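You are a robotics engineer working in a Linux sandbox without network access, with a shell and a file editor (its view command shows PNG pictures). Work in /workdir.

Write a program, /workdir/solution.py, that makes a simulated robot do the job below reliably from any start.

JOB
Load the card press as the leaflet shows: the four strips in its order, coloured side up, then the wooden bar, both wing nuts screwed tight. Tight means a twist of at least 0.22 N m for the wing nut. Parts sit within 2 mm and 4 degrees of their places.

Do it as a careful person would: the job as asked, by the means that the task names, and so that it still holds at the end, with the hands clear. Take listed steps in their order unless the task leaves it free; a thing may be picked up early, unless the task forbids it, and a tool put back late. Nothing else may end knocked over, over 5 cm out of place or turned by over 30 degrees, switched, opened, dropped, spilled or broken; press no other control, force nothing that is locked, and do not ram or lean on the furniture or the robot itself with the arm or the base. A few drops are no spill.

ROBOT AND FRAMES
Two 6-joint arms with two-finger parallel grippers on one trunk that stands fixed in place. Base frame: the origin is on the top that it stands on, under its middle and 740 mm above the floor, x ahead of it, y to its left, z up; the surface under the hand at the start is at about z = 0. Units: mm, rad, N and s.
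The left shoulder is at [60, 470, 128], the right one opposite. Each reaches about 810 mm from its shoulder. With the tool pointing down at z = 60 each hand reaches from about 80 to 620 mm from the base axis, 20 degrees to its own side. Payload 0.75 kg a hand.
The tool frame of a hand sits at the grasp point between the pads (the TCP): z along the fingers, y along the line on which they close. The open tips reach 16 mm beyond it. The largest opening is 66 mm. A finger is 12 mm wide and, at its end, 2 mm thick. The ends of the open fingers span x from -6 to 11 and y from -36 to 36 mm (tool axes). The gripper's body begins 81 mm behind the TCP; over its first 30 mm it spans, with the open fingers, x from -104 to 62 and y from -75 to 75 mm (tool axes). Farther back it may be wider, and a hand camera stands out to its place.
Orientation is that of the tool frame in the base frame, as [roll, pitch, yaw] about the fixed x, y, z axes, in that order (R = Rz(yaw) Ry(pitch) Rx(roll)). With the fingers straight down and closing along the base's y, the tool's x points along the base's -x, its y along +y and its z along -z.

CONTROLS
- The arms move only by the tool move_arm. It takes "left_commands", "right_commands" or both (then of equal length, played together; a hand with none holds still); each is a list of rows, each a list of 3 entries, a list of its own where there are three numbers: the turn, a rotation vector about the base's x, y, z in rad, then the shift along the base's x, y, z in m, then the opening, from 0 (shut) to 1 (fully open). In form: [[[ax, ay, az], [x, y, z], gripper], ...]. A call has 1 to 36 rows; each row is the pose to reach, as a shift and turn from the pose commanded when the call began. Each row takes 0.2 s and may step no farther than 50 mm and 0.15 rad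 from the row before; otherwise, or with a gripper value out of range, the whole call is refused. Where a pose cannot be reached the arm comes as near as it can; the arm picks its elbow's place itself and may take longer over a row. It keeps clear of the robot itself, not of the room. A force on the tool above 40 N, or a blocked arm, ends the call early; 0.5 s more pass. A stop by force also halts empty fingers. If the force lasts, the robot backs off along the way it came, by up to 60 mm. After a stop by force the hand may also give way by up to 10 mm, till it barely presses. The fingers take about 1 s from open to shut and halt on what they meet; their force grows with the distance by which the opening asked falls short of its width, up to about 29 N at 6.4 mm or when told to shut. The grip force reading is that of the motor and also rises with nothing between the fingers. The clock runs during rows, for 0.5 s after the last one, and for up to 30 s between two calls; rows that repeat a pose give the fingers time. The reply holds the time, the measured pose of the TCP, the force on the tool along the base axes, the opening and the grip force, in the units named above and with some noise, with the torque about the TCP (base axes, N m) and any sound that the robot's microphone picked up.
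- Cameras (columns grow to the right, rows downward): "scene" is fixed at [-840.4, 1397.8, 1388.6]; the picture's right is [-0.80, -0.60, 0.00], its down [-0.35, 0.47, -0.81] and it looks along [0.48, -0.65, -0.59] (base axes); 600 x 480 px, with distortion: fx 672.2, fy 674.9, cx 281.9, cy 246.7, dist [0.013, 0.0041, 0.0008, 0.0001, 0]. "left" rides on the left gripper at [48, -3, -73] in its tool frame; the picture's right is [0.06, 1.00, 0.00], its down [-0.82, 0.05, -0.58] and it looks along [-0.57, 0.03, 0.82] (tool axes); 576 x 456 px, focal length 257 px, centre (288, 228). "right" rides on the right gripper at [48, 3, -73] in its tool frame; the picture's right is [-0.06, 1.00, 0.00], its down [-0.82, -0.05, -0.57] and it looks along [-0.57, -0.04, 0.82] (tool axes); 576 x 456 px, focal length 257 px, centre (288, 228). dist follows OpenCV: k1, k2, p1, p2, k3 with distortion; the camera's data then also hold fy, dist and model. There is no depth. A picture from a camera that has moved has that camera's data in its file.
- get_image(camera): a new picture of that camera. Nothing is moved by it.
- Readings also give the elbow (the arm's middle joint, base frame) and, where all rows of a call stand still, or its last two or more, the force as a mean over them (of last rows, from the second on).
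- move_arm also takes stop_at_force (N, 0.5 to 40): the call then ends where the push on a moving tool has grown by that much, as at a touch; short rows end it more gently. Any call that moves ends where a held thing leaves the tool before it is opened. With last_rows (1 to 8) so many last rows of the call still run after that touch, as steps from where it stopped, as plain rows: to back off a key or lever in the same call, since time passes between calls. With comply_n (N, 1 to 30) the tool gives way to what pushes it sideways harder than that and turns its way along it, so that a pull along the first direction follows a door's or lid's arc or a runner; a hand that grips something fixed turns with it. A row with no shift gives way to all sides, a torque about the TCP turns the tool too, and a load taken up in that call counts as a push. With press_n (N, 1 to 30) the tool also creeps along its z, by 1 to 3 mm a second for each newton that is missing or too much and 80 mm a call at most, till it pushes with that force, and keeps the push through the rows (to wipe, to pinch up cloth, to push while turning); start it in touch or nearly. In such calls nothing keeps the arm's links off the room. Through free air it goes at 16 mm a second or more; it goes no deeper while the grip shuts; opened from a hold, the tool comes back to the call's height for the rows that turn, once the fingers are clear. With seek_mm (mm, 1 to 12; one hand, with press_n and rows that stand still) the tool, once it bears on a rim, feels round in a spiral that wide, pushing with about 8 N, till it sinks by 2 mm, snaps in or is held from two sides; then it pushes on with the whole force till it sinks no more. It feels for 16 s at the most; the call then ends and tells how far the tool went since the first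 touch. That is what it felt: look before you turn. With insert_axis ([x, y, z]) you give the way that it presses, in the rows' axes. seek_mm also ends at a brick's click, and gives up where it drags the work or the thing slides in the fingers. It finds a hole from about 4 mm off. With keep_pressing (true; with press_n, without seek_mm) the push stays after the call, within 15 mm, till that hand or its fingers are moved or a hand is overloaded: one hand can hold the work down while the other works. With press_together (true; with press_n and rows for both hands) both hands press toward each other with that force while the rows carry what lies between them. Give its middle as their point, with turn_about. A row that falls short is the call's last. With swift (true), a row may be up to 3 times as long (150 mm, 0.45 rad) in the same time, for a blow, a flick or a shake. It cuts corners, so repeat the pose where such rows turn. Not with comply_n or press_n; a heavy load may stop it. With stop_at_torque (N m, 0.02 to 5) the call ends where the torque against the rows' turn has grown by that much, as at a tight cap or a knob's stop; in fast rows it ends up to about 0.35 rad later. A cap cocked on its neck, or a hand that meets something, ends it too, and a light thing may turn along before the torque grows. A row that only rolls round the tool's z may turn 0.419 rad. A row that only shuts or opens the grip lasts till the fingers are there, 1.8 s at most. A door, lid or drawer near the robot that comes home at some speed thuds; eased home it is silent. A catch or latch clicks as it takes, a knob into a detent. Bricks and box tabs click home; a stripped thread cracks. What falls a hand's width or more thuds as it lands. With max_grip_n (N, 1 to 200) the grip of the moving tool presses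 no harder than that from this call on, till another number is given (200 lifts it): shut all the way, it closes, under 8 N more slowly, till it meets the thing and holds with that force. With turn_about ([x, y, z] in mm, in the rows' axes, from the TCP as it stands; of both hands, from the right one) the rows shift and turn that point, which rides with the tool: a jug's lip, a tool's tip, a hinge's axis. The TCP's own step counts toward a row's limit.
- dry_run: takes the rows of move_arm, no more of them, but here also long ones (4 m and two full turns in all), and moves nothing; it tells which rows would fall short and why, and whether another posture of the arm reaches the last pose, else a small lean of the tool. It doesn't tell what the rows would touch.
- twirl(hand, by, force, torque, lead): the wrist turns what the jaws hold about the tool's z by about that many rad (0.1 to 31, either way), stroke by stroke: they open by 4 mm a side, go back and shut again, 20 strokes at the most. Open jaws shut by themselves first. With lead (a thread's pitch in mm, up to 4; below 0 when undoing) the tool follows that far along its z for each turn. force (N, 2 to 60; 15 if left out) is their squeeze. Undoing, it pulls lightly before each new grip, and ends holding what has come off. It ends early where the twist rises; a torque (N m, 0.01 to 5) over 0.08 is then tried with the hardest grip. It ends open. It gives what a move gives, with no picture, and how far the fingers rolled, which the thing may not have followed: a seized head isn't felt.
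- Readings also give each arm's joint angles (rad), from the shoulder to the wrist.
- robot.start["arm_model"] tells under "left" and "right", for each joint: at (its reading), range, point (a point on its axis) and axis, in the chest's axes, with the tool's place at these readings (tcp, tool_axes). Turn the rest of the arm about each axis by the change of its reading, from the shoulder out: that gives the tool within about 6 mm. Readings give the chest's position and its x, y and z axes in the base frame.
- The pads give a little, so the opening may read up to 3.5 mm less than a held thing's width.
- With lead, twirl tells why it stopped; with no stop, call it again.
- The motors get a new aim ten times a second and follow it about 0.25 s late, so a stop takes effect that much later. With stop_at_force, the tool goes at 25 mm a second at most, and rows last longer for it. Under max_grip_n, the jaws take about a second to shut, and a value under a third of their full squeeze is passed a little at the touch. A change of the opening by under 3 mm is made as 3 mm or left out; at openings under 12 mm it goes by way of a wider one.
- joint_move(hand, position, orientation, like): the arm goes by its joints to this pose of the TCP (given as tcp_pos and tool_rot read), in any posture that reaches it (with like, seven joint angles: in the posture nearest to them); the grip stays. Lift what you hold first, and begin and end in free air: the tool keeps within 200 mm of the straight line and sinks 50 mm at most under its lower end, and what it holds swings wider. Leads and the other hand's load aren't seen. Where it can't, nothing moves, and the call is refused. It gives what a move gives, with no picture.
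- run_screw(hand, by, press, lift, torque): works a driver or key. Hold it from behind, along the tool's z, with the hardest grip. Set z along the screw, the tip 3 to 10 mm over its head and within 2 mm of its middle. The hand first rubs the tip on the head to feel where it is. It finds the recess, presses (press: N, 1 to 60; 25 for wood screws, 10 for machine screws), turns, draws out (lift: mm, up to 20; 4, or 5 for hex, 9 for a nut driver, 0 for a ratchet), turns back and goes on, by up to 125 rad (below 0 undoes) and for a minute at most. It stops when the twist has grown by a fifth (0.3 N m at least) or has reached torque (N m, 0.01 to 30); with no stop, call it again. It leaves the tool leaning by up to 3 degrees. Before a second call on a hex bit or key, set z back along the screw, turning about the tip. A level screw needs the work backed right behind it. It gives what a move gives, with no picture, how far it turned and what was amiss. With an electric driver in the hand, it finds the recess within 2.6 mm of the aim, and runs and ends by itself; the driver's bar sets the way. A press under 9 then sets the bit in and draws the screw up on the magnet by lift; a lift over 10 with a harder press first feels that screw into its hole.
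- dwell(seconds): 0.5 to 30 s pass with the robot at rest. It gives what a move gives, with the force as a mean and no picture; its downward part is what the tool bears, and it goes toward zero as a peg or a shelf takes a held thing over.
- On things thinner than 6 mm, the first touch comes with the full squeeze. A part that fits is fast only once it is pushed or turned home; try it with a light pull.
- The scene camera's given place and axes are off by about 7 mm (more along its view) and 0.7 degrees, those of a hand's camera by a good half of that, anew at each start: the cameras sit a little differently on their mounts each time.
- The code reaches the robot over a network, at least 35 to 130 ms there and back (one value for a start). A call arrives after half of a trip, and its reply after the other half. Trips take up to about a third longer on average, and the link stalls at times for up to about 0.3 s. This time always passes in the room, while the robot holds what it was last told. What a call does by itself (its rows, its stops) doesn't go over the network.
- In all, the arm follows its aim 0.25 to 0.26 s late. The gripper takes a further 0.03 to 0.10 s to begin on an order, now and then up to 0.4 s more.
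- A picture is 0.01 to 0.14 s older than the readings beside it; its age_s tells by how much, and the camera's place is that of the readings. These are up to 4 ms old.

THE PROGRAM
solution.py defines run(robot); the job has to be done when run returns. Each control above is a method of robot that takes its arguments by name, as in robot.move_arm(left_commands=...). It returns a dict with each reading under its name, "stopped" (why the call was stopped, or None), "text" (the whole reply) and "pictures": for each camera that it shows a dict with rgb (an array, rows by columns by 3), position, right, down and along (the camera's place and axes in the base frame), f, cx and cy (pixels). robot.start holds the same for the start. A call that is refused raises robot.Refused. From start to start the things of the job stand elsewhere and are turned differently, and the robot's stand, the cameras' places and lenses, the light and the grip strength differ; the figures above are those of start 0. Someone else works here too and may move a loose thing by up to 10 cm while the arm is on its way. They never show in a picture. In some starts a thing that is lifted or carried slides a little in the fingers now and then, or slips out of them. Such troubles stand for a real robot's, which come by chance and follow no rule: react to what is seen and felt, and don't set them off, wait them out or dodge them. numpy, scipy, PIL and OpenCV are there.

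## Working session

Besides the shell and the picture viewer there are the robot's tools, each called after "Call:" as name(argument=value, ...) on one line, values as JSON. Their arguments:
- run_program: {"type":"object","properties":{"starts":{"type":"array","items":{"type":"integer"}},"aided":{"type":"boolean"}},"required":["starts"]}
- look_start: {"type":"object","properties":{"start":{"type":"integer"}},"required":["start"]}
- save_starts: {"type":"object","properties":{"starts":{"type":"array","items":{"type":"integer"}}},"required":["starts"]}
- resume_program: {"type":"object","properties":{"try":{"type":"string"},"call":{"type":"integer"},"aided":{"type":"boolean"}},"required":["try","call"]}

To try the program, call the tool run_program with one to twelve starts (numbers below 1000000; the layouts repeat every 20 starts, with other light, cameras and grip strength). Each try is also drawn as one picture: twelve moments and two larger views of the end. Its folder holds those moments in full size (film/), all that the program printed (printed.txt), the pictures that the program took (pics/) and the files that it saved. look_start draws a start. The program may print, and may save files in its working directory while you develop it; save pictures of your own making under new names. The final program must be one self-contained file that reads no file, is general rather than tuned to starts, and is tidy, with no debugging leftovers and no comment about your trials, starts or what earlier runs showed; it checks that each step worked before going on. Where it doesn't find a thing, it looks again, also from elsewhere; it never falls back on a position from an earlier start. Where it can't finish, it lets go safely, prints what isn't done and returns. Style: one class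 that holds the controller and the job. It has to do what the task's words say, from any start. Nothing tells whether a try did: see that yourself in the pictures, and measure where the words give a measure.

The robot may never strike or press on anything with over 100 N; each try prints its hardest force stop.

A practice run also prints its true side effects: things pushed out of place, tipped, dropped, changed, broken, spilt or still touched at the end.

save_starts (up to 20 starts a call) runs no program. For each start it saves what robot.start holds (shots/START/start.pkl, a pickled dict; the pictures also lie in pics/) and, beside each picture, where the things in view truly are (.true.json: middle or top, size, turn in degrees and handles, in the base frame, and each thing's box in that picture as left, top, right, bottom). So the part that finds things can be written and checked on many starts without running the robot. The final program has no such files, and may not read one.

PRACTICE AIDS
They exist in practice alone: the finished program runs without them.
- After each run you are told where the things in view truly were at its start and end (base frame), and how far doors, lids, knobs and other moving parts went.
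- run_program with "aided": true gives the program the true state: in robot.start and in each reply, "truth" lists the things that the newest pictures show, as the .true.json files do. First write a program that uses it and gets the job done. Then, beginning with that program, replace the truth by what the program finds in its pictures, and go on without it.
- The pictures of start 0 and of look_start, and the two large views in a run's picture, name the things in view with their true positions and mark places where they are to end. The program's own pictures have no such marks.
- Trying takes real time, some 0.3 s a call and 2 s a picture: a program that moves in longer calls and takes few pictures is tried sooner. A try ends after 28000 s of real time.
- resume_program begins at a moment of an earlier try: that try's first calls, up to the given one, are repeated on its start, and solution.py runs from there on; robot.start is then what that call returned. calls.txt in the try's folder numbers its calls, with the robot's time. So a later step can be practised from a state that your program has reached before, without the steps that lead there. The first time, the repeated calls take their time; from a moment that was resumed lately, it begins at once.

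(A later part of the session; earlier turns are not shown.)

```bash
cd /workdir; cat src/m_ctrl.py
```

```text
class CardPressJob:
    """The controller of both arms, and the job."""

    def __init__(self, robot):
        self.robot = robot
        self.left, self.right = self.arms = [self.make_arm("left", 1), self.make_arm("right", -1)]
        self.press = np.eye(4)
        self.page = None
        self.stack_top = BLOCK_TOP
        self.sightings = []

    def make_arm(self, name, side):
        start = self.robot.start
        model, picture = start["arm_model"][name], start["pictures"][name]
        chest = frame(squared(np.array(start["chest axes"]).T), np.round(start["chest position"]))
        arm = SimpleNamespace(
            name=name, side=side, zero=np.array(model["at"])[JOINTS],
            limits=np.array(model["range"])[JOINTS],
            axes=unit(np.array(model["axis"])[JOINTS]) @ chest[:3, :3].T,
            points=carry(chest, np.array(model["point"])[JOINTS]),
            tool=chest @ frame(squared(np.array(model["tool_axes"]).T), model["tcp"]),
            errors=np.zeros(18), guess=np.zeros(18), fixes=[], doubt=None,
            opening=start[name + "_opening"], grip=1.0, trim=np.zeros(6), parked=False, overviews=[],
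            source=None, threaded=False)
        arm.joints = read_joints(arm, start)
        arm.mount = inverse(chain(arm, arm.joints)[0]) @ self.read_camera(picture)
        arm.aim = arm.joints - weight_sag(arm, arm.joints)
        return arm

    # ------------------------------------------------------------ moving

    def act(self, control, **arguments):
        reply = getattr(self.robot, control)(**arguments)
        for arm in self.arms:
            arm.joints, arm.opening = read_joints(arm, reply), reply[arm.name + "_opening"]
            arm.force = np.array(reply[arm.name + "_wrist_force"])
            arm.torque = np.array(reply[arm.name + "_ft_torque"])
        return reply

    def pose(self, arm):
        return true_tool(arm, arm.joints)

    def sag(self, arm, joints):
        return weight_sag(arm, joints) + arm.trim

    def posture(self, arm, pose, near=None):
        """The joint readings at which the tool truly has this pose, or None if out of reach."""
        read = inverse(footing(arm)) @ pose
        if near is None:
            reach = read[:3, 3] - 200 * read[:3, 2] - arm.points[0]
            bearing, yaw = np.arctan2(reach[1], reach[0]), np.arctan2(-read[0, 1], read[1, 1])
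            near = np.array([-arm.side * bearing, 0.2, 1.5, 0, 1.4, arm.side * wrapped(yaw - bearing)])
        joints, miss = solve_joints(arm, read, near + arm.errors[6:12])
        joints = joints - arm.errors[6:12]
        free = (joints > arm.limits[:, 0] + 0.06) & (joints < arm.limits[:, 1] - 0.06)
        return joints if miss < 0.5 and free.all() and joints[2] > 0.5 and joints[4] > 0.25 else None

    @staticmethod
    def rows(arm, aims):
        start, spin, rows = chain(arm, arm.aim)[0], np.zeros(3), []
        for aim in aims:
            step = offset(start, chain(arm, aim)[0])
            spin = min(step[:3], step[:3] - 2 * np.pi * unit(step[:3]), key=lambda way: np.linalg.norm(way - spin))
            rows.append([spin.tolist(), (step[3:] / 1000).tolist(), arm.grip])
        return {arm.name + "_commands": rows}

    def play(self, arm, aims, **options):
        """Sends a list of joint aims as rows. Returns whether all of them were played."""
        arm.parked = False
        for first in range(0, len(aims), 36):
            batch = aims[first:first + 36]
            reply = self.act("move_arm", **self.rows(arm, batch), **options)
            arm.aim = batch[-1]
            if reply["stopped"] or "out of reach" in reply["text"]:
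                arm.aim = arm.joints - self.sag(arm, arm.joints)
                if reply["stopped"] and not options:
                    raise RuntimeError(f"the {arm.name} hand was stopped: {reply['stopped']}")
                return False
        return True

    def between(self, arm, start, end, stride):
        """Joint aims from one to another, no farther apart than a row may step."""
        count = 1
        while True:
            aims = [start + (end - start) * k / count for k in range(count + 1)]
            tools = [chain(arm, aim)[0] for aim in aims]
            steps = np.array([offset(a, b) for a, b in zip(tools, tools[1:])])
            excess = max(np.linalg.norm(steps[:, :3], axis=1).max() / 0.14,
                         np.linalg.norm(steps[:, 3:], axis=1).max() / stride)
            if excess <= 1:
                return aims[1:]
            count = int(np.ceil(count * excess))

    def reach(self, arm, pose, near=None):
        joints = self.posture(arm, pose, near)
        if joints is None:
            raise RuntimeError(f"the {arm.name} hand cannot reach {pose[:3, 3].round()}")
        return joints - self.sag(arm, joints)

    def allowed(self, arm, poses, dither=0.0):
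        """Whether the robot would let the arm go to these poses in turn, and shake at the last."""
        aims = [arm.aim] + [self.reach(arm, pose) for pose in poses]
        way = [aim for start, end in zip(aims, aims[1:]) for aim in np.linspace(start, end, 7)[1:]]
        way += [way[-1] + side * dither * DITHER for side in (-1, 1)]
        return "every row is in reach" in self.robot.dry_run(**self.rows(arm, way))["text"]

    def go(self, arm, pose, stride=40.0):
        """Goes by the joints to a pose, through free air, and eases in."""
        aims = self.between(arm, arm.aim, self.reach(arm, pose), stride)
        before = aims[-2] if len(aims) > 1 else arm.aim
        self.play(arm, aims[:-1] + [0.25 * before + 0.75 * aims[-1], aims[-1], aims[-1]])

    def line(self, arm, pose, stride):
        """Joint aims that take the tool straight to a pose."""
        start = true_tool(arm, arm.aim + self.sag(arm, arm.aim))
        way = offset(start, pose)
        count = int(max(np.linalg.norm(way[3:]) / stride, np.linalg.norm(way[:3]) / 0.12)) + 1
        return [self.reach(arm, nudged(start, way * k / count), arm.aim) for k in range(1, count + 1)]

    def glide(self, arm, pose, stride=15.0):
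        aims = self.line(arm, pose, stride)
        self.play(arm, aims + aims[-1:])

    def shaken(self, aims, strength=1.0, fade=8):
        """The aims with a dither that breaks the joints' friction and dies away at the end."""
        aims = list(aims) + [aims[-1]] * fade
        sizes = np.minimum(1, np.arange(len(aims))[::-1] / max(fade, 1)) * strength
        return [aim + DITHER * size * (-1) ** k for k, (aim, size) in enumerate(zip(aims, sizes))]

    def settle(self, arm, pose, within=1.0, tries=4):
        """Brings the tool close to a nearby pose in free air. Returns the miss."""
        for done in range(tries):
            self.play(arm, self.shaken(self.line(arm, pose, 10.0), 1.6, 12))
            arm.trim = arm.trim + (arm.joints - arm.aim - self.sag(arm, arm.joints)) * 0.9 / (1 + done / 2)
            miss = offset(self.pose(arm), pose)
            if np.linalg.norm(miss[3:]) < within:
                break
        return miss

    def feel_down(self, arm, touching, radius, depth):
        """Lowers the tool past the pose at which what it holds touches the studs' tips, circling
        with a light push so that the holes find them."""
        self.settle(arm, shifted(touching, 4 * Z), 0.9, 3)
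        rows = np.arange(32)
        heights = np.interp(rows, [0, 6, 26, 31], [3, -2, -5, -depth])
        asides = np.interp(rows, [6, 10, 26, 30], [0, radius, radius, 0]) * np.exp(0.65j * rows)
        # A push makes the soft arm slide away from its foot.
        asides -= np.interp(rows, [0, 6, 26, 31], [0.3, 0.8, 1.5, 0]) * np.exp(1j * self.bearing(arm, touching[:3, 3]))
        self.play(arm, self.shaken([self.reach(arm, shifted(touching, [aside.real, aside.imag, height]), arm.aim)
                                    for aside, height in zip(asides, heights)], 1.2, 4))

    def set_grip(self, arm, opening, force=None):
        options = {} if force is None else {"max_grip_n": force}
        arm.grip = float(np.clip(opening / FULL_OPENING, 0, 1))
        self.play(arm, [arm.aim] * 3, **options)

    # ------------------------------------------------------------ looking

    @staticmethod
    def read_camera(picture):
        axes = np.array([picture["right"], picture["down"], picture["along"]]).T
        return frame(squared(axes), picture["position"])

    def snap(self, arm):
        """A picture from the hand, posed as the arm's calibration has it."""
        picture = self.robot.get_image(camera=arm.name)["pictures"][arm.name]
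        joints = solve_joints(arm, self.read_camera(picture) @ inverse(arm.mount), arm.joints)[0]
        return SimpleNamespace(
            rgb=np.ascontiguousarray(picture["rgb"], np.uint8), focal=picture["f"], joints=joints,
            centre=np.array([picture["cx"], picture["cy"]]) - 0.5, pose=true_camera(arm, joints)[0],
            opening=arm.opening)

    def look(self, arm):
        """A picture from the hand; the grid in it improves the arm's calibration."""
        view = self.snap(arm)
        pixels, directions = grid_marks(view)
        slope = true_camera(arm, view.joints)[1]
        doubt = slope @ arm.doubt @ slope.T + spread(0.1, 0.3)
        if len(pixels) > 200:
            start = view.pose
            if np.trace(doubt[:3, :3]) > np.radians(0.7) ** 2:
                start, doubt = rough_on_grid(view, pixels, directions), spread(0.7, 1.5)
            self.take_fix(arm, view, pixels, directions, start, doubt)
        view.tones = np.log(cv2.GaussianBlur(view.rgb.astype(np.float32), (0, 0), 0.6) + 40)
        return self.pose_view(arm, view)

    @staticmethod
    def pose_view(arm, view):
        view.pose, view.tool = true_camera(arm, view.joints)[0], true_tool(arm, view.joints)
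        view.fingers = finger_mask(view)
        return view

    def take_fix(self, arm, view, pixels, directions, start, doubt):
        pose = fit_on_grid(view, pixels, directions, start, doubt)[0]
        pose, told, agrees = fit_on_grid(view, pixels, directions, pose, spread(0.5, 1.5))
        if agrees:
            weight = np.linalg.inv(np.linalg.inv(told + 1e-6 * np.eye(6)) + spread(0.03, 0.12))
            arm.fixes.append((view.joints, pose, weight))
            calibrate(arm)
        return agrees

    def find_press(self, arm):
        """Ties the arm's frame to the press, looking from one place after another."""
        other = self.other(arm)
        middle = -other.guess[3:6] if other.fixes else np.array([320.0, 0, 0])
        for _ in self.visit(arm, PRESS_VIEWS, middle):
            view = self.pose_view(arm, self.snap(arm))
            pixels, directions = grid_marks(view)
            if len(pixels) < 200:
                continue
            view.pose = rough_on_grid(view, pixels, directions)
            cell = press_cell(view)
            if cell is None:
                continue
            arm.errors[3:6] = arm.guess[3:6] = -cell
            if self.take_fix(arm, view, pixels, directions, shifted(view.pose, -cell), spread(0.7, 1.5)):
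                return
            arm.errors[:] = arm.guess[:] = 0
        raise RuntimeError("the press was not found")

    def park(self, arm):
        if not arm.parked:
            self.rise(arm, TRAVEL)
            self.go(arm, footing(arm) @ downward(arm.points[0] * [1, 1, 0] + [220, 0, 230], 0))
            arm.parked = True

    def rise(self, arm, height):
        """Takes the tool straight up to a height, or as far as the arm reaches."""
        pose = self.pose(arm)
        for lift in np.arange(height - pose[2, 3], 5, -10):
            if self.posture(arm, shifted(pose, lift * Z), arm.joints) is not None:
                self.glide(arm, shifted(pose, lift * Z), 25.0)
                return

    def other(self, arm):
        return self.left if arm is self.right else self.right

    def take_turn(self, arm):
        """Clears the other arm out of the way and lifts this one over all things, its hand open."""
        self.park(self.other(arm))
        self.rise(arm, TRAVEL)
        if arm.grip < 1:
            self.set_grip(arm, FULL_OPENING, 200)

    def visit(self, arm, spots, origin=0.0):
        """Goes to each of these places that the arm reaches."""
        self.take_turn(arm)
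        for x, y, z, yaw, lean in spots:
            for closer in (0, 30, 60):
                place = origin + np.array([x, arm.side * (y + closer), z - closer / 2])
                pose = downward(place, arm.side * yaw, lean)
                if self.posture(arm, pose) is not None:
                    self.go(arm, pose)
                    yield pose
                    break

    def overview(self, arm, spots):
        return (self.look(arm) for _ in self.visit(arm, spots))

    def survey(self, arm):
        """Looks at the arm's half of the table from varied postures, which calibrates it."""
        self.find_press(arm)
        views = list(self.overview(arm, SURVEY + OVERVIEWS))
        if len(arm.fixes) < 5:
            raise RuntimeError(f"the {arm.name} arm could not be calibrated")
        for view in views:
            self.pose_view(arm, view)
        arm.overviews = views[-len(OVERVIEWS):]
        return views[:3]

    def measure_press(self, views):
        flat = np.diag([1e-8, 1e-8, 1e-4, 1, 1, 0.01])
        block = frame(place=(BLOCK_TOP - BLOCK[2] / 2) * Z)
        pose, in_sight, met = fit_outline(views, slab_outline(BLOCK, False), block, flat, (4, 3, 2, 2))
        if met.sum() < 0.6 * in_sight.sum():
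            raise RuntimeError("the press could not be measured")
        self.press = frame(turn(offset(block, pose)[2] * Z), pose[:3, 3] * [1, 1, 0])

    def read_leaflet(self):
        views = []
        for arm in (self.right, self.left) * 2:
            views = views[-len(LEAFLET_VIEWS):] + list(self.overview(arm, LEAFLET_VIEWS))
            self.page = find_page(views)
            order = None if self.page is None else read_order(views, self.page)
            if order is not None:
                return order
        raise RuntimeError("the leaflet could not be read")

    def let_go(self, arm):
        """Sets down what the hand holds where it was taken from, and lifts the hand."""
        if arm.source is not None and arm.opening > 4:
            self.rise(arm, TRAVEL)
            self.go(arm, shifted(arm.source, 60 * Z))
            self.settle(arm, shifted(arm.source, 15 * Z), 2.0, 2)
            self.play(arm, self.shaken(self.line(arm, shifted(arm.source, 1.5 * Z), 2.0)))
        self.release(arm, 16)
        self.rise(arm, TRAVEL)

    def release(self, arm, by):
        arm.source = None
        self.set_grip(arm, arm.opening + by, 200)

    def free_hands(self):
        for arm in self.arms:
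            if not arm.parked:
                self.let_go(arm)

    def insist(self, step, *arguments):
        """Does a step; where it fails, frees the hands and does it anew."""
        for attempt in range(1, ATTEMPTS + 1):
            try:
                if attempt > 1:
                    self.free_hands()
                return step(*arguments)
            except RuntimeError as trouble:
                if attempt == ATTEMPTS:
                    raise
                print(f"Trying again: {trouble}")
```

```bash
cd /workdir; cat src/n_slab.py; cat src/e_slab.py src/d_edges.py
```

```text
    # ------------------------------------------------------------ strips and bar

    def locate_slab(self, part):
        """Finds a loose part in the newest overviews, else looks from one place after another."""
        if not part.sought:
            part.sought = True
            pose = spot_slab(self.left.overviews + self.right.overviews, part, self.stack_top)
            if pose is not None:
                return pose
        for arm in sorted(self.arms, key=lambda arm: arm.parked):
            for view in self.overview(arm, OVERVIEWS[::-1] + SURVEY + NUT_VIEWS):
                pose = spot_slab([view], part, self.stack_top)
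                if pose is not None:
                    return pose
        raise RuntimeError(f"{part.name} was not found")

    def seat(self, arm, part, bottom):
        """The part's pose on the studs at a height, its -y end on the arm's side."""
        return self.press @ frame(turn(np.pi * (arm.side > 0) * Z), (bottom + part.size[2] / 2) * Z)

    def plan_slab_grip(self, part, lying):
        """An arm, the part's pose with the held end as its -y end, and the tool's pose on it."""
        depth = min(part.size[2] + 2.0, 12.0)
        plans = []
        for arm in self.arms:
            for pose in (lying, lying @ frame(turn(np.pi * Z))):
                spot = carry(pose, [0, -GRIP_ASIDE, part.size[2] / 2 - depth])
                ground = BOARD_TOP if on_board(spot, 30) else 0.0
                raised = max(0.0, ground + 1.0 - spot[2])
                for lean in (-0.1, -0.2, -0.3, -0.4, -0.5):
                    hold = downward([0, -GRIP_ASIDE, part.size[2] / 2 - depth + raised], np.pi / 2, lean)
                    hold = hold @ frame(place=-FINGER_TIP * Z)
                    postures = [self.posture(arm, tool) for tool in (
                        pose @ hold, shifted(pose @ hold, 80 * Z), self.seat(arm, part, STUD_TOP + 20) @ hold)]
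                    if all(joints is not None for joints in postures):
                        cost = (sum(10 * max(0, 0.95 - joints[2]) for joints in postures) - 3 * lean
                                + 0.3 * abs(postures[0][5]) - arm.side * pose[1, 3] / 100)
                        plans.append((cost, arm, pose, hold))
        for _, arm, pose, hold in sorted(plans, key=lambda plan: plan[0]):
            if self.allowed(arm, [shifted(pose @ hold, 80 * Z), pose @ hold]):
                return arm, pose, hold
        raise RuntimeError(f"{part.name} is out of reach")

    def pick_slab(self, part, lying):
        """Grips a part by its long edges, near one hole, and lifts it.

        Returns the arm and the part's pose in the tool's frame."""
        arm, pose, hold = self.plan_slab_grip(part, lying)
        self.take_turn(arm)
        self.go(arm, shifted(pose @ hold, 80 * Z))
        views = [self.look(arm)]
        pose, share = fit_slab(views, part, pose, spread(3, 5))
        if share > 0.65:
            self.settle(arm, shifted(pose @ hold, 25 * Z), 2.0, 2)
            views.append(self.look(arm))
            pose, share = fit_slab(views, part, pose, spread(2, 3))
        if share <= 0.65:
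            raise RuntimeError(f"{part.name} is not where it was seen")
        self.settle(arm, pose @ hold, 1.3, 3)
        self.set_grip(arm, 0, part.squeeze)
        if abs(arm.opening - part.size[0]) > 4.5:
            self.release(arm, FULL_OPENING)
            raise RuntimeError(f"{part.name} was missed")
        arm.source = self.pose(arm)
        self.rise(arm, STUD_TOP + 35)
        return arm, inverse(arm.source) @ pose

    def held_slab(self, arm, part, grip):
        """The part's pose in the tool's frame as the camera sees it now."""
        view = self.look(arm)
        if abs(arm.opening - part.size[0]) > 4.5:
            raise RuntimeError(f"{part.name} slipped out of the fingers")
        tips = frame(place=(FINGER_TIP - 3) * Z)
        for pivot, slide in ((0, 0), (0.08, 0), (-0.08, 0), (0, 6), (0, -6), (0.18, 0), (-0.18, 0),
                             (0.3, 0), (-0.3, 0)):
            guess = view.tool @ tips @ frame(turn(pivot * Y), slide * X) @ inverse(tips) @ grip
            pose, share = fit_slab([view], part, guess, spread(3, 3))
            if share > 0.7:
                return inverse(view.tool) @ pose
        raise RuntimeError(f"{part.name} lies askew in the fingers")

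    def on_studs(self, part, pose, below):
        """Whether both holes are round their studs, with the underside lower than a height."""
        holes = carry(inverse(self.press) @ pose, [[0, y, -part.size[2] / 2] for y in (-STUD_Y, STUD_Y)])
        misses = np.hypot(holes[:, 0], np.abs(holes[:, 1]) - STUD_Y)
        return misses.max() < 2.5 and holes[:, 2].max() < below

    def thread_slab(self, arm, part, grip):
        """Lowers a held part over both studs and lets go of it just above the stack."""
        def holding(bottom):
            return self.seat(arm, part, bottom) @ inverse(grip)

        def sunk(below):
            return self.on_studs(part, self.pose(arm) @ grip, below)

        grip = self.held_slab(arm, part, grip)
        self.go(arm, holding(STUD_TOP + 18), 25.0)
        for radius in SEARCH_RADII:
            grip = self.held_slab(arm, part, grip)
            self.feel_down(arm, holding(STUD_TOP), radius, 10)
            grip = self.held_slab(arm, part, grip)
            if sunk(STUD_TOP - 3):
                break
            self.glide(arm, shifted(self.pose(arm), (STUD_TOP + 22 - (self.pose(arm) @ grip)[2, 3]) * Z), 5.0)
        else:
            raise RuntimeError(f"{part.name} would not go over the studs")
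        arm.source = None
        for _ in range(3):
            self.play(arm, self.shaken(self.line(arm, holding(self.stack_top + 2.5), 2.0), fade=6))
            grip = self.held_slab(arm, part, grip)
            if sunk(self.stack_top + 7):
                break
        self.release(arm, 14)
        self.glide(arm, shifted(self.pose(arm), 35 * Z))

    def stacked(self, arm, part):
        """Whether the hand's camera sees the part lie on the stack."""
        pose, share = fit_slab([self.look(arm)], part, self.seat(arm, part, self.stack_top), spread(1, 2), False)
        return share > 0.6 and self.on_studs(part, pose, self.stack_top + 2.5)

    def load_slab(self, part):
        pose = self.locate_slab(part)
        if not self.on_studs(part, pose, self.stack_top + 2.5):
            arm, grip = self.pick_slab(part, pose)
            self.thread_slab(arm, part, grip)
            if not self.stacked(arm, part):
                raise RuntimeError(f"{part.name} does not lie on the stack")
        self.stack_top += part.size[2]

def plan_view(view, image, height, step):
    """The image as it lies on a level, a row for each x; which of it is in sight; its corner."""
    corner = np.round(view.pose[:3, 3] + [0, 0, height - view.pose[2, 3]]) - [360, 360, 0]
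    lattice = np.mgrid[0:720:step, 0:720:step, 0:1].reshape(3, -1).T + corner
    side = int(np.sqrt(len(lattice)))
    pixels = project(view, lattice).reshape(side, side, 2)
    steep = unit(lattice - view.pose[:3, 3])[:, 2].reshape(side, side) < -0.45
    clear = cv2.erode(1 - view.fingers, np.ones((3, 3), np.uint8), borderValue=0)
    return sample(image, pixels), steep & (sample(clear, pixels) > 0), corner


def board_colour(view):
    """The colour of the board in this picture, which stands for the light."""
    spots = np.mgrid[-160:125:10, -340:345:10, 8:9].reshape(3, -1).T
    spots = spots[unit(spots - view.pose[:3, 3])[:, 2] < -0.3]
    pixels = project(view, spots)
    colours = sample(view.rgb, pixels).astype(float)
    grey = (np.ptp(colours, axis=1) < 0.3 * colours.max(1)) & (sample(view.fingers, pixels) == 0)
    return np.percentile(colours[grey], 55, axis=0) if grey.sum() > 20 else np.array([115.0, 118, 128])


def likeness(colours, ground, name):
    """From 0 to 1: how well colours pass for a named one, given the board's colour."""
    red, green, blue = np.moveaxis((colours + 5.0) / (ground + 5.0), -1, 0)
    level = (red + green + blue) / 3
    reddish, yellowish = (red - green) / level, (green - blue) / level
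    hue = np.hypot(reddish, yellowish)
    margins = {
        "red": [(reddish - yellowish - 0.45) / 0.3],
        "blue": [(-reddish - yellowish - 0.45) / 0.3],
        "white": [(level - 1.1) / 0.3, (0.4 - hue) / 0.15],
        "black": [(0.85 - level) / 0.25, (0.5 - hue) / 0.2],
        "wood": [(yellowish - 0.15) / 0.15, (reddish - 0.1) / 0.15, (0.75 - reddish + yellowish) / 0.2],
    }[name]
    return np.clip(np.min(margins, axis=0), 0, 1)


def face_likeness(view, pose, part):
    """How much of a slab's top face shows the part's colour."""
    face = np.mgrid[-15:16:10, -65:66:10, 0:1].reshape(3, -1).T + Z * part.size[2] / 2
    pixels = project(view, carry(pose, face))
    seen = ((pixels > 0) & (pixels < 2 * view.centre)).all(1) & (sample(view.fingers, pixels) == 0)
    if seen.sum() < 10:
        return 0.0
    return likeness(sample(view.rgb, pixels[seen]), board_colour(view), part.colour).mean()


def slab_guesses(view, part, height, step=2):
    """Level poses at which the part's colour fills its outline and edges run along it."""
    smooth = cv2.medianBlur(view.rgb, 5)
    plan, seen, corner = plan_view(view, smooth, height, step)
    tones = cv2.GaussianBlur(np.log(plan.astype(np.float32) + 40), (0, 0), 0.8)
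    seen = cv2.erode(seen.astype(np.uint8), np.ones((5, 5), np.uint8)).astype(np.float32)
    colour = likeness(plan, board_colour(view), part.colour).astype(np.float32) * seen
    gradient = [cv2.Sobel(tones, -1, *order, scale=1 / 8) * seen[..., None] for order in ((0, 1), (1, 0))]
    width, length = np.round(part.size[:2] / step / 2).astype(int)
    middle, guesses = (len(plan) - 1) / 2, []
    for yaw in np.radians(np.arange(0, 180, 3.0)):
        cos, sin = np.cos(yaw), np.sin(yaw)
        across, along = (np.minimum(np.linalg.norm(a * gradient[0] + b * gradient[1], axis=2) / 0.06, 1)
                         for a, b in ((cos, sin), (-sin, cos)))
        spin = cv2.getRotationMatrix2D((middle, middle), -np.degrees(yaw), 1)
        layers = cv2.warpAffine(np.dstack([across - along, colour]).astype(np.float32), spin, plan.shape[:2])
        sides = cv2.blur(layers[..., 0], (2 * length + 1, 1))
        ends = cv2.blur(-layers[..., 0], (1, 2 * width + 1))
        sides = np.roll(sides, width, 0), np.roll(sides, -width, 0)
        scores = (cv2.blur(layers[..., 1], (2 * length + 1, 2 * width + 1))
                  * (np.minimum(*sides) + 0.5 * sum(sides)
                     + 0.4 * (np.roll(ends, length, 1) + np.roll(ends, -length, 1))))
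        for _ in range(2):
            _, score, _, spot = cv2.minMaxLoc(scores)
            cv2.circle(scores, spot, 12, 0, -1)
            column, row = cv2.invertAffineTransform(spin) @ [*spot, 1]
            guesses.append((score, yaw, corner + [row * step, column * step, -part.size[2] / 2]))
    kept = []
    for score, yaw, place in sorted(guesses, key=lambda guess: -guess[0]):
        if score > 0.15 and all(np.linalg.norm(place - other[:3, 3]) > 8 for other in kept):
            kept.append(frame(turn(yaw * Z), place))
    return kept[:8]


def fit_slab(views, part, start, doubt, open_holes=True, least=110):
    """The part's pose near a guess, and how well the last picture bears it out, from 0 to 1.

    With fewer points of the outline in sight than least, the rest count as missed."""
    pose, in_sight, met = fit_outline(views, slab_outline(part.size, open_holes), start, doubt)
    hole_seen = not open_holes or met[-1, -48:].reshape(2, 24).sum(1).max() >= 12
    return pose, hole_seen * met[-1].sum() / max(in_sight[-1].sum(), least)


def spot_slab(views, part, stack_top):
    """The part's pose, wherever it lies in the pictures, or None."""
    best, best_share = None, 0.6
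    for height in (BOARD_TOP + 14, BOARD_TOP + 2, stack_top + part.size[2], STUD_TOP + part.size[2] - 6):
        for view in views:
            for guess in slab_guesses(view, part, max(height, part.size[2] + 5)):
                pose, share = fit_slab([view], part, guess, spread(3, 5), least=180)
                if np.abs(pose[:2, 3]).max() < 6:
                    pose, share = fit_slab([view], part, guess, spread(3, 5), False, 180)
                share *= min(1.0, 0.4 + 0.7 * face_likeness(view, pose, part))
                inside_press = (np.abs(pose[:3, 3]) < [22, 130, stack_top + part.size[2] / 2 - 2]).all()
                if share > best_share and not inside_press:
                    best, best_share = pose, share
        if best_share > 0.8:
            break
    return best


def finger_mask(view):
    """Non-zero where the hand's own fingers are in the picture."""
    mask = np.zeros(view.rgb.shape[:2], np.uint8)
    for side in (-1, 1):
        corners = (FINGER + [0, view.opening / 2, 0]) * [1, side, 1]
        pixels = np.round(project(view, carry(view.tool, corners))).astype(np.int32)
        cv2.fillConvexPoly(mask, cv2.convexHull(pixels), 1)
    return cv2.dilate(mask, np.ones((7, 7), np.uint8))


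def slab_outline(size, holes=True):
    """Points on the rim of a slab's top face and of its holes, with their ways out of the face."""
    width, length, thickness = size / 2
    points, outward = [], []
    for side in (-1, 1):
        for y in np.linspace(3 - length, length - 3, 60):
            points.append([side * width, y, thickness])
            outward.append(side * X)
        for x in np.linspace(3 - width, width - 3, 20):
            points.append([x, side * length, thickness])
            outward.append(side * Y)
    for side in (-1, 1):
        for angle in np.linspace(0, 2 * np.pi, 24 * holes, endpoint=False):
            way = np.array([np.cos(angle), np.sin(angle), 0])
            points.append(side * STUD_Y * Y + thickness * Z + HOLE_RADIUS * way)
            outward.append(-way)
    return np.array(points), np.array(outward)


def edge_misses(view, pose, outline, reach):
    """How far, in pixels, the picture's edges lie outside an outline; the slope of that
    with the outline's pose; and which points were in sight and which found an edge."""
    points, outward = carry(pose, outline[0]), outline[1] @ pose[:3, :3].T
    pixels = project(view, points)
    tangents = unit(project(view, points + 0.1 * np.cross(pose[:3, 2], outward)) - pixels)
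    normals = tangents[:, ::-1] * [1, -1]
    normals *= np.sign(((project(view, points + 0.1 * outward) - pixels) * normals).sum(1))[:, None]
    steps = np.arange(-reach - 2.5, reach + 2.6, 0.5)
    track = pixels[:, None] + steps[:, None] * normals[:, None]
    in_sight = (((track > 1) & (track < 2 * view.centre - 1)).all((1, 2))
                & ~sample(view.fingers, track).any(1))
    colours = np.mean([sample(view.tones, track + aside * tangents[:, None]) for aside in (-1, 0, 1)], 0)
    change = np.linalg.norm(colours[:, 4:] - colours[:, :-4], axis=2)
    foreign = np.linalg.norm(colours[:, :-6] - colours[:, :3].mean(1, keepdims=True), axis=2)
    below, peak, above = change[:, :-2], change[:, 1:-1], change[:, 2:]
    places = steps[3:-3] + 0.25 * (above - below) / np.maximum(2 * peak - above - below, 1e-6)
    scores = ((peak >= below) & (peak > above) & (peak > 0.07)) * np.minimum(peak, 0.3) * np.exp(
        -0.5 * (steps[3:-3] / reach) ** 2 - np.maximum(foreign - 0.35 * peak, 0) / 0.15)
    best = scores.argmax(1)
    each = np.arange(len(best))
    pull = np.stack([((project(view, points + 0.1 * axis) - pixels) * normals).sum(1) / 0.1
                     for axis in np.eye(3)], 1)
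    slope = np.c_[np.cross(points - pose[:3, 3], pull), pull]
    found = in_sight & (scores[each, best] > 0.01)
    return np.where(found, places[each, best], 0), slope, in_sight, found


def fit_outline(views, outline, start, doubt, reaches=(9, 9, 6, 4, 3, 2, 2)):
    """The pose at which an outline meets the pictures' edges; and for each picture and
    point, whether it is in sight and whether it lies on an edge."""
    pose, prior = start, np.linalg.inv(doubt)
    for reach in reaches:
        miss, slope, in_sight, found = map(np.concatenate, zip(
            *[edge_misses(view, pose, outline, reach) for view in views]))
        step = np.zeros(6)
        for width in (reach / 2, reach / 3, reach / 4):
            weights = found / (1 + ((miss - slope @ step) / width) ** 2) ** 2 / (1 + width ** 2)
            step = np.linalg.solve(slope.T @ (slope * weights[:, None]) + prior,
                                   slope.T @ (weights * miss) - prior @ offset(start, pose))
        pose = nudged(pose, step)
    met = found & (np.abs(miss - slope @ step) < 1)
    return pose, in_sight.reshape(len(views), -1), met.reshape(len(views), -1)
```

```bash
cd /workdir; cat src/o_nut.py
```

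```text
    # ------------------------------------------------------------ finding and fetching wing nuts

    def headroom(self, points):
        """How far points stay from the press, the strips' rests, the leaflet and the robot's feet."""
        from_boxes = np.abs(points[:, None] - BOXES[:, 0]) - BOXES[:, 1]
        from_page = np.abs(carry(inverse(self.page), points)[:, None] - PAGE_BOX[0]) - PAGE_BOX[1]
        base = carry(inverse(footing(self.left)), points)[:, None]
        from_posts = np.stack([np.linalg.norm(base[..., :2] - POSTS[:, :2], axis=2) - POSTS[:, 2],
                               base[..., 2] - POSTS[:, 3]], 2)
        return min(np.linalg.norm(np.maximum(gaps, 0), axis=2).min() for gaps in (from_boxes, from_page, from_posts))

    def awkwardness(self, arm, poses):
        """A cost of going to all these poses; infinite where one is out of reach or has no room."""
        rooms = [self.headroom(carry(pose, HAND)) for pose in poses]
        if min(rooms) < 4:
            return np.inf
        cost = 0.0
        for pose, room in zip(poses, rooms):
            joints = self.posture(arm, pose)
            if joints is None:
                return np.inf
            cost += (8 * max(0, 0.95 - joints[2]) + 4 * max(0, 0.7 - joints[4]) + 0.1 * joints[5] ** 2
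                     + max(0, 28 - room) ** 2 / 60)
        return cost

    def easiest(self, arm, poses, extra=None):
        """Of these poses, the least awkward one that the arm can come down to, or None."""
        costs = np.array([self.awkwardness(arm, [withdrawn(pose, 45), pose]) for pose in poses])
        costs += 0 if extra is None else extra
        for index in np.argsort(costs)[:np.isfinite(costs).sum()]:
            if self.allowed(arm, [withdrawn(poses[index], 45), poses[index]]):
                return poses[index]
        return None

    def come_down(self, arm, pose):
        """Goes over all things to a low pose, the last of the way along the fingers."""
        near = withdrawn(pose, 45)
        for lift in np.arange(TRAVEL - near[2, 3], 0, -15):
            if self.posture(arm, shifted(near, lift * Z)) is not None:
                self.go(arm, shifted(near, lift * Z))
                break
        self.go(arm, near)

    def bearing(self, arm, spot):
        way = spot - carry(footing(arm), arm.points[0])
        return np.arctan2(way[1], way[0])

    def nearest_arms(self, spot):
        return sorted(self.arms, key=lambda arm: np.linalg.norm(spot - carry(footing(arm), arm.points[0])))

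    def sweep(self, spots):
        """The places where nuts seem to lie, the likeliest first, with their scores."""
        found = []
        for arm in sorted(self.arms, key=lambda arm: arm.parked):
            for view in self.overview(arm, spots):
                for busy, spot in nut_spots(view):
                    room = self.headroom(spot[None])
                    if room > 6 and carry(inverse(footing(arm)), spot)[0] > 20:
                        score, pose = nut_guesses([view], spot, 9, 1)[0]
                        found.append((score + 4 * busy - 0.2 * (room < 25), carry(pose, NUT_MIDDLE)))
        places = []
        for score, spot in sorted(found, key=lambda sighting: -sighting[0]):
            if all(np.linalg.norm(spot - other) > 22 for _, other in places):
                seen = sum(np.linalg.norm(spot - other) < 12 for _, other in found)
                places.append((score + 0.05 * min(seen - 1, 4), spot))
        return sorted(places, key=lambda place: -place[0])

    def close_views(self, arm, spot):
        """Two near pictures of a spot from different sides, or none if the arm cannot take them."""
        self.take_turn(arm)
        poses, place = [], np.r_[spot[:2], 62]
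        changes = np.array([(swing, back) for back in (0, -0.3, 0.3) for swing in (0, -0.8, 0.8, -1.6, 1.6, 3)])
        for lean, aside in ((0.4, -0.5), (-0.1, 0.5)):
            poses.append(self.easiest(arm, [downward(place, self.bearing(arm, spot) + aside + swing, lean + back)
                                            for swing, back in changes], np.abs(changes) @ [0.8, 2]))
            if poses[-1] is None:
                return []
        self.come_down(arm, poses[0])
        views = []
        for pose in poses:
            self.go(arm, pose)
            views.append(self.look(arm))
        return views

    def find_nut(self):
        """The pose of a loose nut: looks where nuts were last seen, then searches ever closer."""
        empty = []
        for spots, least in ((None, 0), (NUT_VIEWS, 0.65), (OVERVIEWS + SURVEY, 0.5)):
            if spots is not None:
                self.sightings = [spot for score, spot in self.sweep(spots) if score > least
                                  and all(np.linalg.norm(spot - other) > 8 for other in empty)][:6]
            while self.sightings:
                spot = self.sightings.pop(0)
                for arm in self.nearest_arms(spot):
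                    views = self.close_views(arm, spot)
                    if views:
                        score, nut = fit_nut(views, spot)
                        if score > NUT_SCORE:
                            return nut
                        break
                empty.append(spot)
        raise RuntimeError("no loose wing nut was found")

    def plan_setting_down(self, arm, taker, placing):
        """The spot on the board and the heading at which placing(spot, heading) is easiest for
        one arm, and the other things leave the taker room to pick the nut up."""
        plans, least = [], np.inf
        for spot in np.mgrid[-140:-80:25, -280:281:35, 0:1].reshape(3, -1).T + BOARD_TOP * Z:
            own = self.awkwardness(taker, [downward(spot + 50 * Z, self.bearing(taker, spot))])
            own += max(0, 60 - self.headroom(spot[None])) / 30
            for heading in np.radians(np.arange(0, 360, 15)) if own < least + 2 else []:
                pose = placing(spot, heading)
                hand = carry(pose, np.r_[HAND[:2], [[0, 0, FINGER_TIP]]])
                if all(np.linalg.norm(hand - other, axis=1).min() > 65 for other in self.sightings[1:3]):
                    cost = own + self.awkwardness(arm, [pose, shifted(pose, 50 * Z)])
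                    if cost < least + 2:
                        plans.append((cost, spot, heading))
                        least = min(least, cost)
        for _, spot, heading in sorted(plans, key=lambda plan: plan[0]):
            pose = placing(spot, heading)
            if self.allowed(arm, [shifted(pose, 50 * Z), withdrawn(pose, 25), pose], 2.0):
                return spot, heading
        raise RuntimeError("there is no room to set a wing nut down")

    def pinch(self, arm, nut, pose, opening, force):
        """Comes down to a pose on a nut with the fingers that far apart, and shuts them."""
        self.take_turn(arm)
        self.come_down(arm, pose)
        view = self.look(arm)
        score, seen = refine_nut([view], [edge_maps(view, 0)], nut)
        if score < 0.75 * NUT_SCORE or np.linalg.norm(offset(nut, seen)[3:]) > 2.5:
            raise RuntimeError("the wing nut is not where it was seen")
        self.set_grip(arm, opening)
        self.settle(arm, withdrawn(pose, 16), 1.0, 3)
        self.settle(arm, pose, 0.8, 4)
        self.set_grip(arm, 0, force)
        arm.source = self.pose(arm)

    def set_down(self, arm, pose):
        width = arm.opening
        self.rise(arm, TRAVEL - 20)
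        self.go(arm, shifted(pose, 50 * Z))
        miss = self.settle(arm, shifted(pose, 8 * Z), 1.5, 3)
        if abs(arm.opening - width) > 4:
            raise RuntimeError("the wing nut slipped out of the fingers")
        if np.linalg.norm(miss[3:]) > 8:
            raise RuntimeError("the wing nut could not be set down")
        for depth in (1, 3, 5, 7):
            self.play(arm, self.shaken(self.line(arm, shifted(pose, -depth * Z), 1.0)))
            if self.pose(arm)[2, 3] < pose[2, 3] + 0.4:
                break

    def stand_nut(self, nut, taker):
        """Takes a lying nut by the faces of its boss and tips it onto its base within the
        taker's reach. Returns where, or None if no hand gets at those faces."""
        for arm in self.nearest_arms(nut[:3, 3]):
            grip = self.easiest(arm, boss_grips(nut))
            if grip is not None:
                break
        else:
            return None
        side = np.sign(grip[:3, 1] @ nut[:3, 2])
        spot, heading = self.plan_setting_down(arm, taker, lambda *where: tipping_pose(*where, side))
        self.pinch(arm, nut, grip, 24, 15)
        if abs(arm.opening - BOSS_HEIGHT) > 2.5:
            arm.source = None
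            raise RuntimeError("the wing nut was missed")
        pose, ahead = tipping_pose(spot, heading, side), turn(heading * Z) @ X
        self.set_down(arm, pose)
        self.release(arm, 11)
        self.glide(arm, shifted(pose, Z - 22 * ahead), 2.0)
        return spot - 2 * ahead

    def shift_nut(self, nut, taker):
        """Takes a nut as it can be taken and lays it where there is room. Returns where."""
        middle = carry(nut, NUT_MIDDLE)
        ground = ground_under(carry(nut, np.concatenate(nut_solids()))).max()
        tips, span = np.r_[middle[:2], ground + 2], np.arctan2(nut[1, 0], nut[0, 0])
        changes = np.array([(swing, lean) for swing in np.arange(12) * np.pi / 6 for lean in (0, -0.35, 0.35)])
        poses = [withdrawn(downward(tips, span + swing, lean), FINGER_TIP) for swing, lean in changes]
        for arm in self.nearest_arms(middle):
            grip = self.easiest(arm, poses, 3 * np.abs(np.sin(changes)).sum(1))
            if grip is not None:
                break
        else:
            raise RuntimeError("a wing nut is out of reach")

        def placing(spot, heading):
            return frame(turn(heading * Z), spot + 3 * Z) @ shifted(grip, -tips + 2 * Z)

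        spot, heading = self.plan_setting_down(arm, taker, placing)
        self.pinch(arm, nut, grip, 52, 20)
        if arm.opening < 1.5:
            raise RuntimeError("the wing nut was missed")
        self.set_down(arm, placing(spot, heading))
        self.release(arm, 25)
        return spot

    def fetch_nut(self, arm):
        """Gets a nut upright into the arm's hand. Returns its pose in the tool's frame."""
        for _ in range(5):
            nut = self.find_nut()
            upright = nut[2, 2] > 0.97
            self.sightings.insert(0, carry(nut, NUT_MIDDLE))
            grip = self.easiest(arm, upright_grips(nut)) if upright else None
            if grip is not None:
                self.pinch(arm, nut, grip, 34, 200)
                self.check_boss(arm)
                return frame(np.diag([1.0, -1, -1]), carry(inverse(arm.source), nut[:3, 3]) * [1, 0, 1])
            spot = None if upright else self.stand_nut(nut, arm)
            self.sightings[0] = self.shift_nut(nut, arm) if spot is None else spot
        raise RuntimeError("the wing nut would not stand")

    # ------------------------------------------------------------ screwing

    @staticmethod
    def check_boss(arm):
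        if not 12 < arm.opening < 17.5:
            raise RuntimeError("the wing nut is not in the fingers")

    def stud(self, arm, height):
        return carry(self.press, [0, arm.side * STUD_Y, height])

    @staticmethod
    def wound(arm):
        """How far the wrist has rolled clockwise from the middle of its range."""
        return -arm.side * arm.joints[5]

    def over_stud(self, arm, height, wound):
        """The tool's pose on the axis of the arm's stud, at a roll of the wrist."""
        place = self.stud(arm, height)
        joints = self.posture(arm, downward(place, self.bearing(arm, place)))
        if joints is None:
            raise RuntimeError(f"the {arm.name} stud is out of reach")
        return downward(place, self.bearing(arm, place) - wound - arm.side * joints[5])

    def roll(self, arm, by, step, **options):
        """Rolls the wrist clockwise."""
        angles = np.linspace(0, by, int(abs(by) / step) + 2)[1:]
        return self.play(arm, [arm.aim - arm.side * angle * np.eye(6)[5] for angle in angles], **options)

    def start_nut(self, arm, held):
        """Feels the held nut onto the arm's stud and turns it till a light pull shows it fast."""
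        def holding(base):
            pose = self.over_stud(arm, base, -FIRST_TURN / 2)
            return shifted(pose, -pose[:3, :3] @ held[:3, 3])

        for radius in SEARCH_RADII:
            self.rise(arm, TRAVEL)
            self.check_boss(arm)
            self.go(arm, holding(STUD_TOP + 25))
            self.glide(arm, holding(STUD_TOP + 12), 5.0)
            self.check_boss(arm)
            self.feel_down(arm, holding(STUD_TOP), radius, LEAD_IN + 3)
            self.roll(arm, FIRST_TURN, 0.2, stop_at_torque=0.2)
            turned = self.pose(arm)
            self.play(arm, self.shaken(self.line(arm, shifted(turned, 8 * Z), 2.0), fade=6))
            self.check_boss(arm)
            if self.pose(arm)[2, 3] < turned[2, 3] + 4:
                arm.threaded = True
                del self.sightings[0]
                self.glide(arm, turned)
                self.release(arm, FULL_OPENING)
                return
        raise RuntimeError("the wing nut would not go onto its stud")

    def nut_on_stud(self, arm):
        """Looks at the arm's stud from two sides. Returns the pose of the nut on it, or None."""
        self.take_turn(arm)
        views = []
        for wound in (0.8, -0.8):
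            self.go(arm, self.over_stud(arm, TRAVEL - 10, wound))
            views.append(self.look(arm))
        score, nut = fit_threaded_nut(views, self.stud(arm, self.stack_top))
        return nut if arm.threaded or score > NUT_SCORE else None

    def tighten(self, arm, friction):
        """Turns on in small steps. Returns whether the twist came up and stayed."""
        twists = [0.0]
        while min(twists[-2:]) < TWIST and len(twists) < 20 and self.wound(arm) < 2.85:
            self.roll(arm, 0.04, 0.1)
            twists.append(arm.torque[2] - friction)
        return min(twists[-2:]) >= TWIST

    def screw_down(self, arm, nut):
        """Pushes the wings round with the fingers' edges, by half turns, till the nut is tight."""
        height = self.stack_top + 7 + FINGER_TIP
        across = np.arctan2(*self.over_stud(arm, height, 0)[1::-1, 0]) - np.arctan2(*nut[1::-1, 0])
        idle = [0.1]
        for _ in range(18):
            across = (across + 2.6) % np.pi - 2.6
            pose = self.over_stud(arm, height, across)
            self.roll(arm, across - self.wound(arm), 0.4)
            if np.linalg.norm(offset(self.pose(arm), pose)[3:]) > 3:
                self.settle(arm, pose, 1.5, 3)
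            self.set_grip(arm, FORK)
            if self.roll(arm, STROKE_END - across, 0.13, stop_at_torque=0.18):
                idle.append(arm.torque[2])
                tight = False
            else:
                tight = self.tighten(arm, np.clip(np.median(idle), 0.05, 0.25))
            across = self.wound(arm) - FORK_PLAY
            self.set_grip(arm, FULL_OPENING)
            if tight:
                return
        raise RuntimeError("the wing nut does not come tight")

    def fasten(self, arm):
        """Puts a nut on the arm's stud, unless one is there, and screws it tight."""
        nut = self.nut_on_stud(arm)
        if nut is None:
            self.start_nut(arm, self.fetch_nut(arm))
            nut = self.nut_on_stud(arm)
        self.screw_down(arm, nut)
        nut = self.nut_on_stud(arm)
        if nut is None or nut[2, 3] > self.stack_top + 3:
            raise RuntimeError("the wing nut does not sit on the bar")

    # ------------------------------------------------------------ the job

    def run(self):
        todo = ["reading the leaflet", "the strips", "the bar", "the right wing nut", "the left wing nut"]
        try:
            self.measure_press([view for arm in self.arms for view in self.survey(arm)])
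            order = self.read_leaflet()
            todo[:2] = [f"the {colour} strip" for colour in order]
            for colour, size, squeeze in [(colour, STRIP, 9) for colour in order] + [("wood", BAR, 25)]:
                self.insist(self.load_slab, SimpleNamespace(name=todo[0], colour=colour, size=size,
                                                            squeeze=squeeze, sought=False))
                del todo[0]
            for arm in (self.right, self.left):
                self.insist(self.fasten, arm)
                del todo[0]
            print(f"Done: {', '.join(order)}, the bar and both wing nuts.")
        except (RuntimeError, self.robot.Refused) as trouble:
            print(f"Gave up, as {trouble}. Not done: {', '.join(todo)}.")
        for step in (self.let_go, self.park):
            for arm in self.arms:
                with suppress(RuntimeError, self.robot.Refused):
                    if not arm.parked:
                        step(arm)


def run(robot):
    CardPressJob(robot).run()
```

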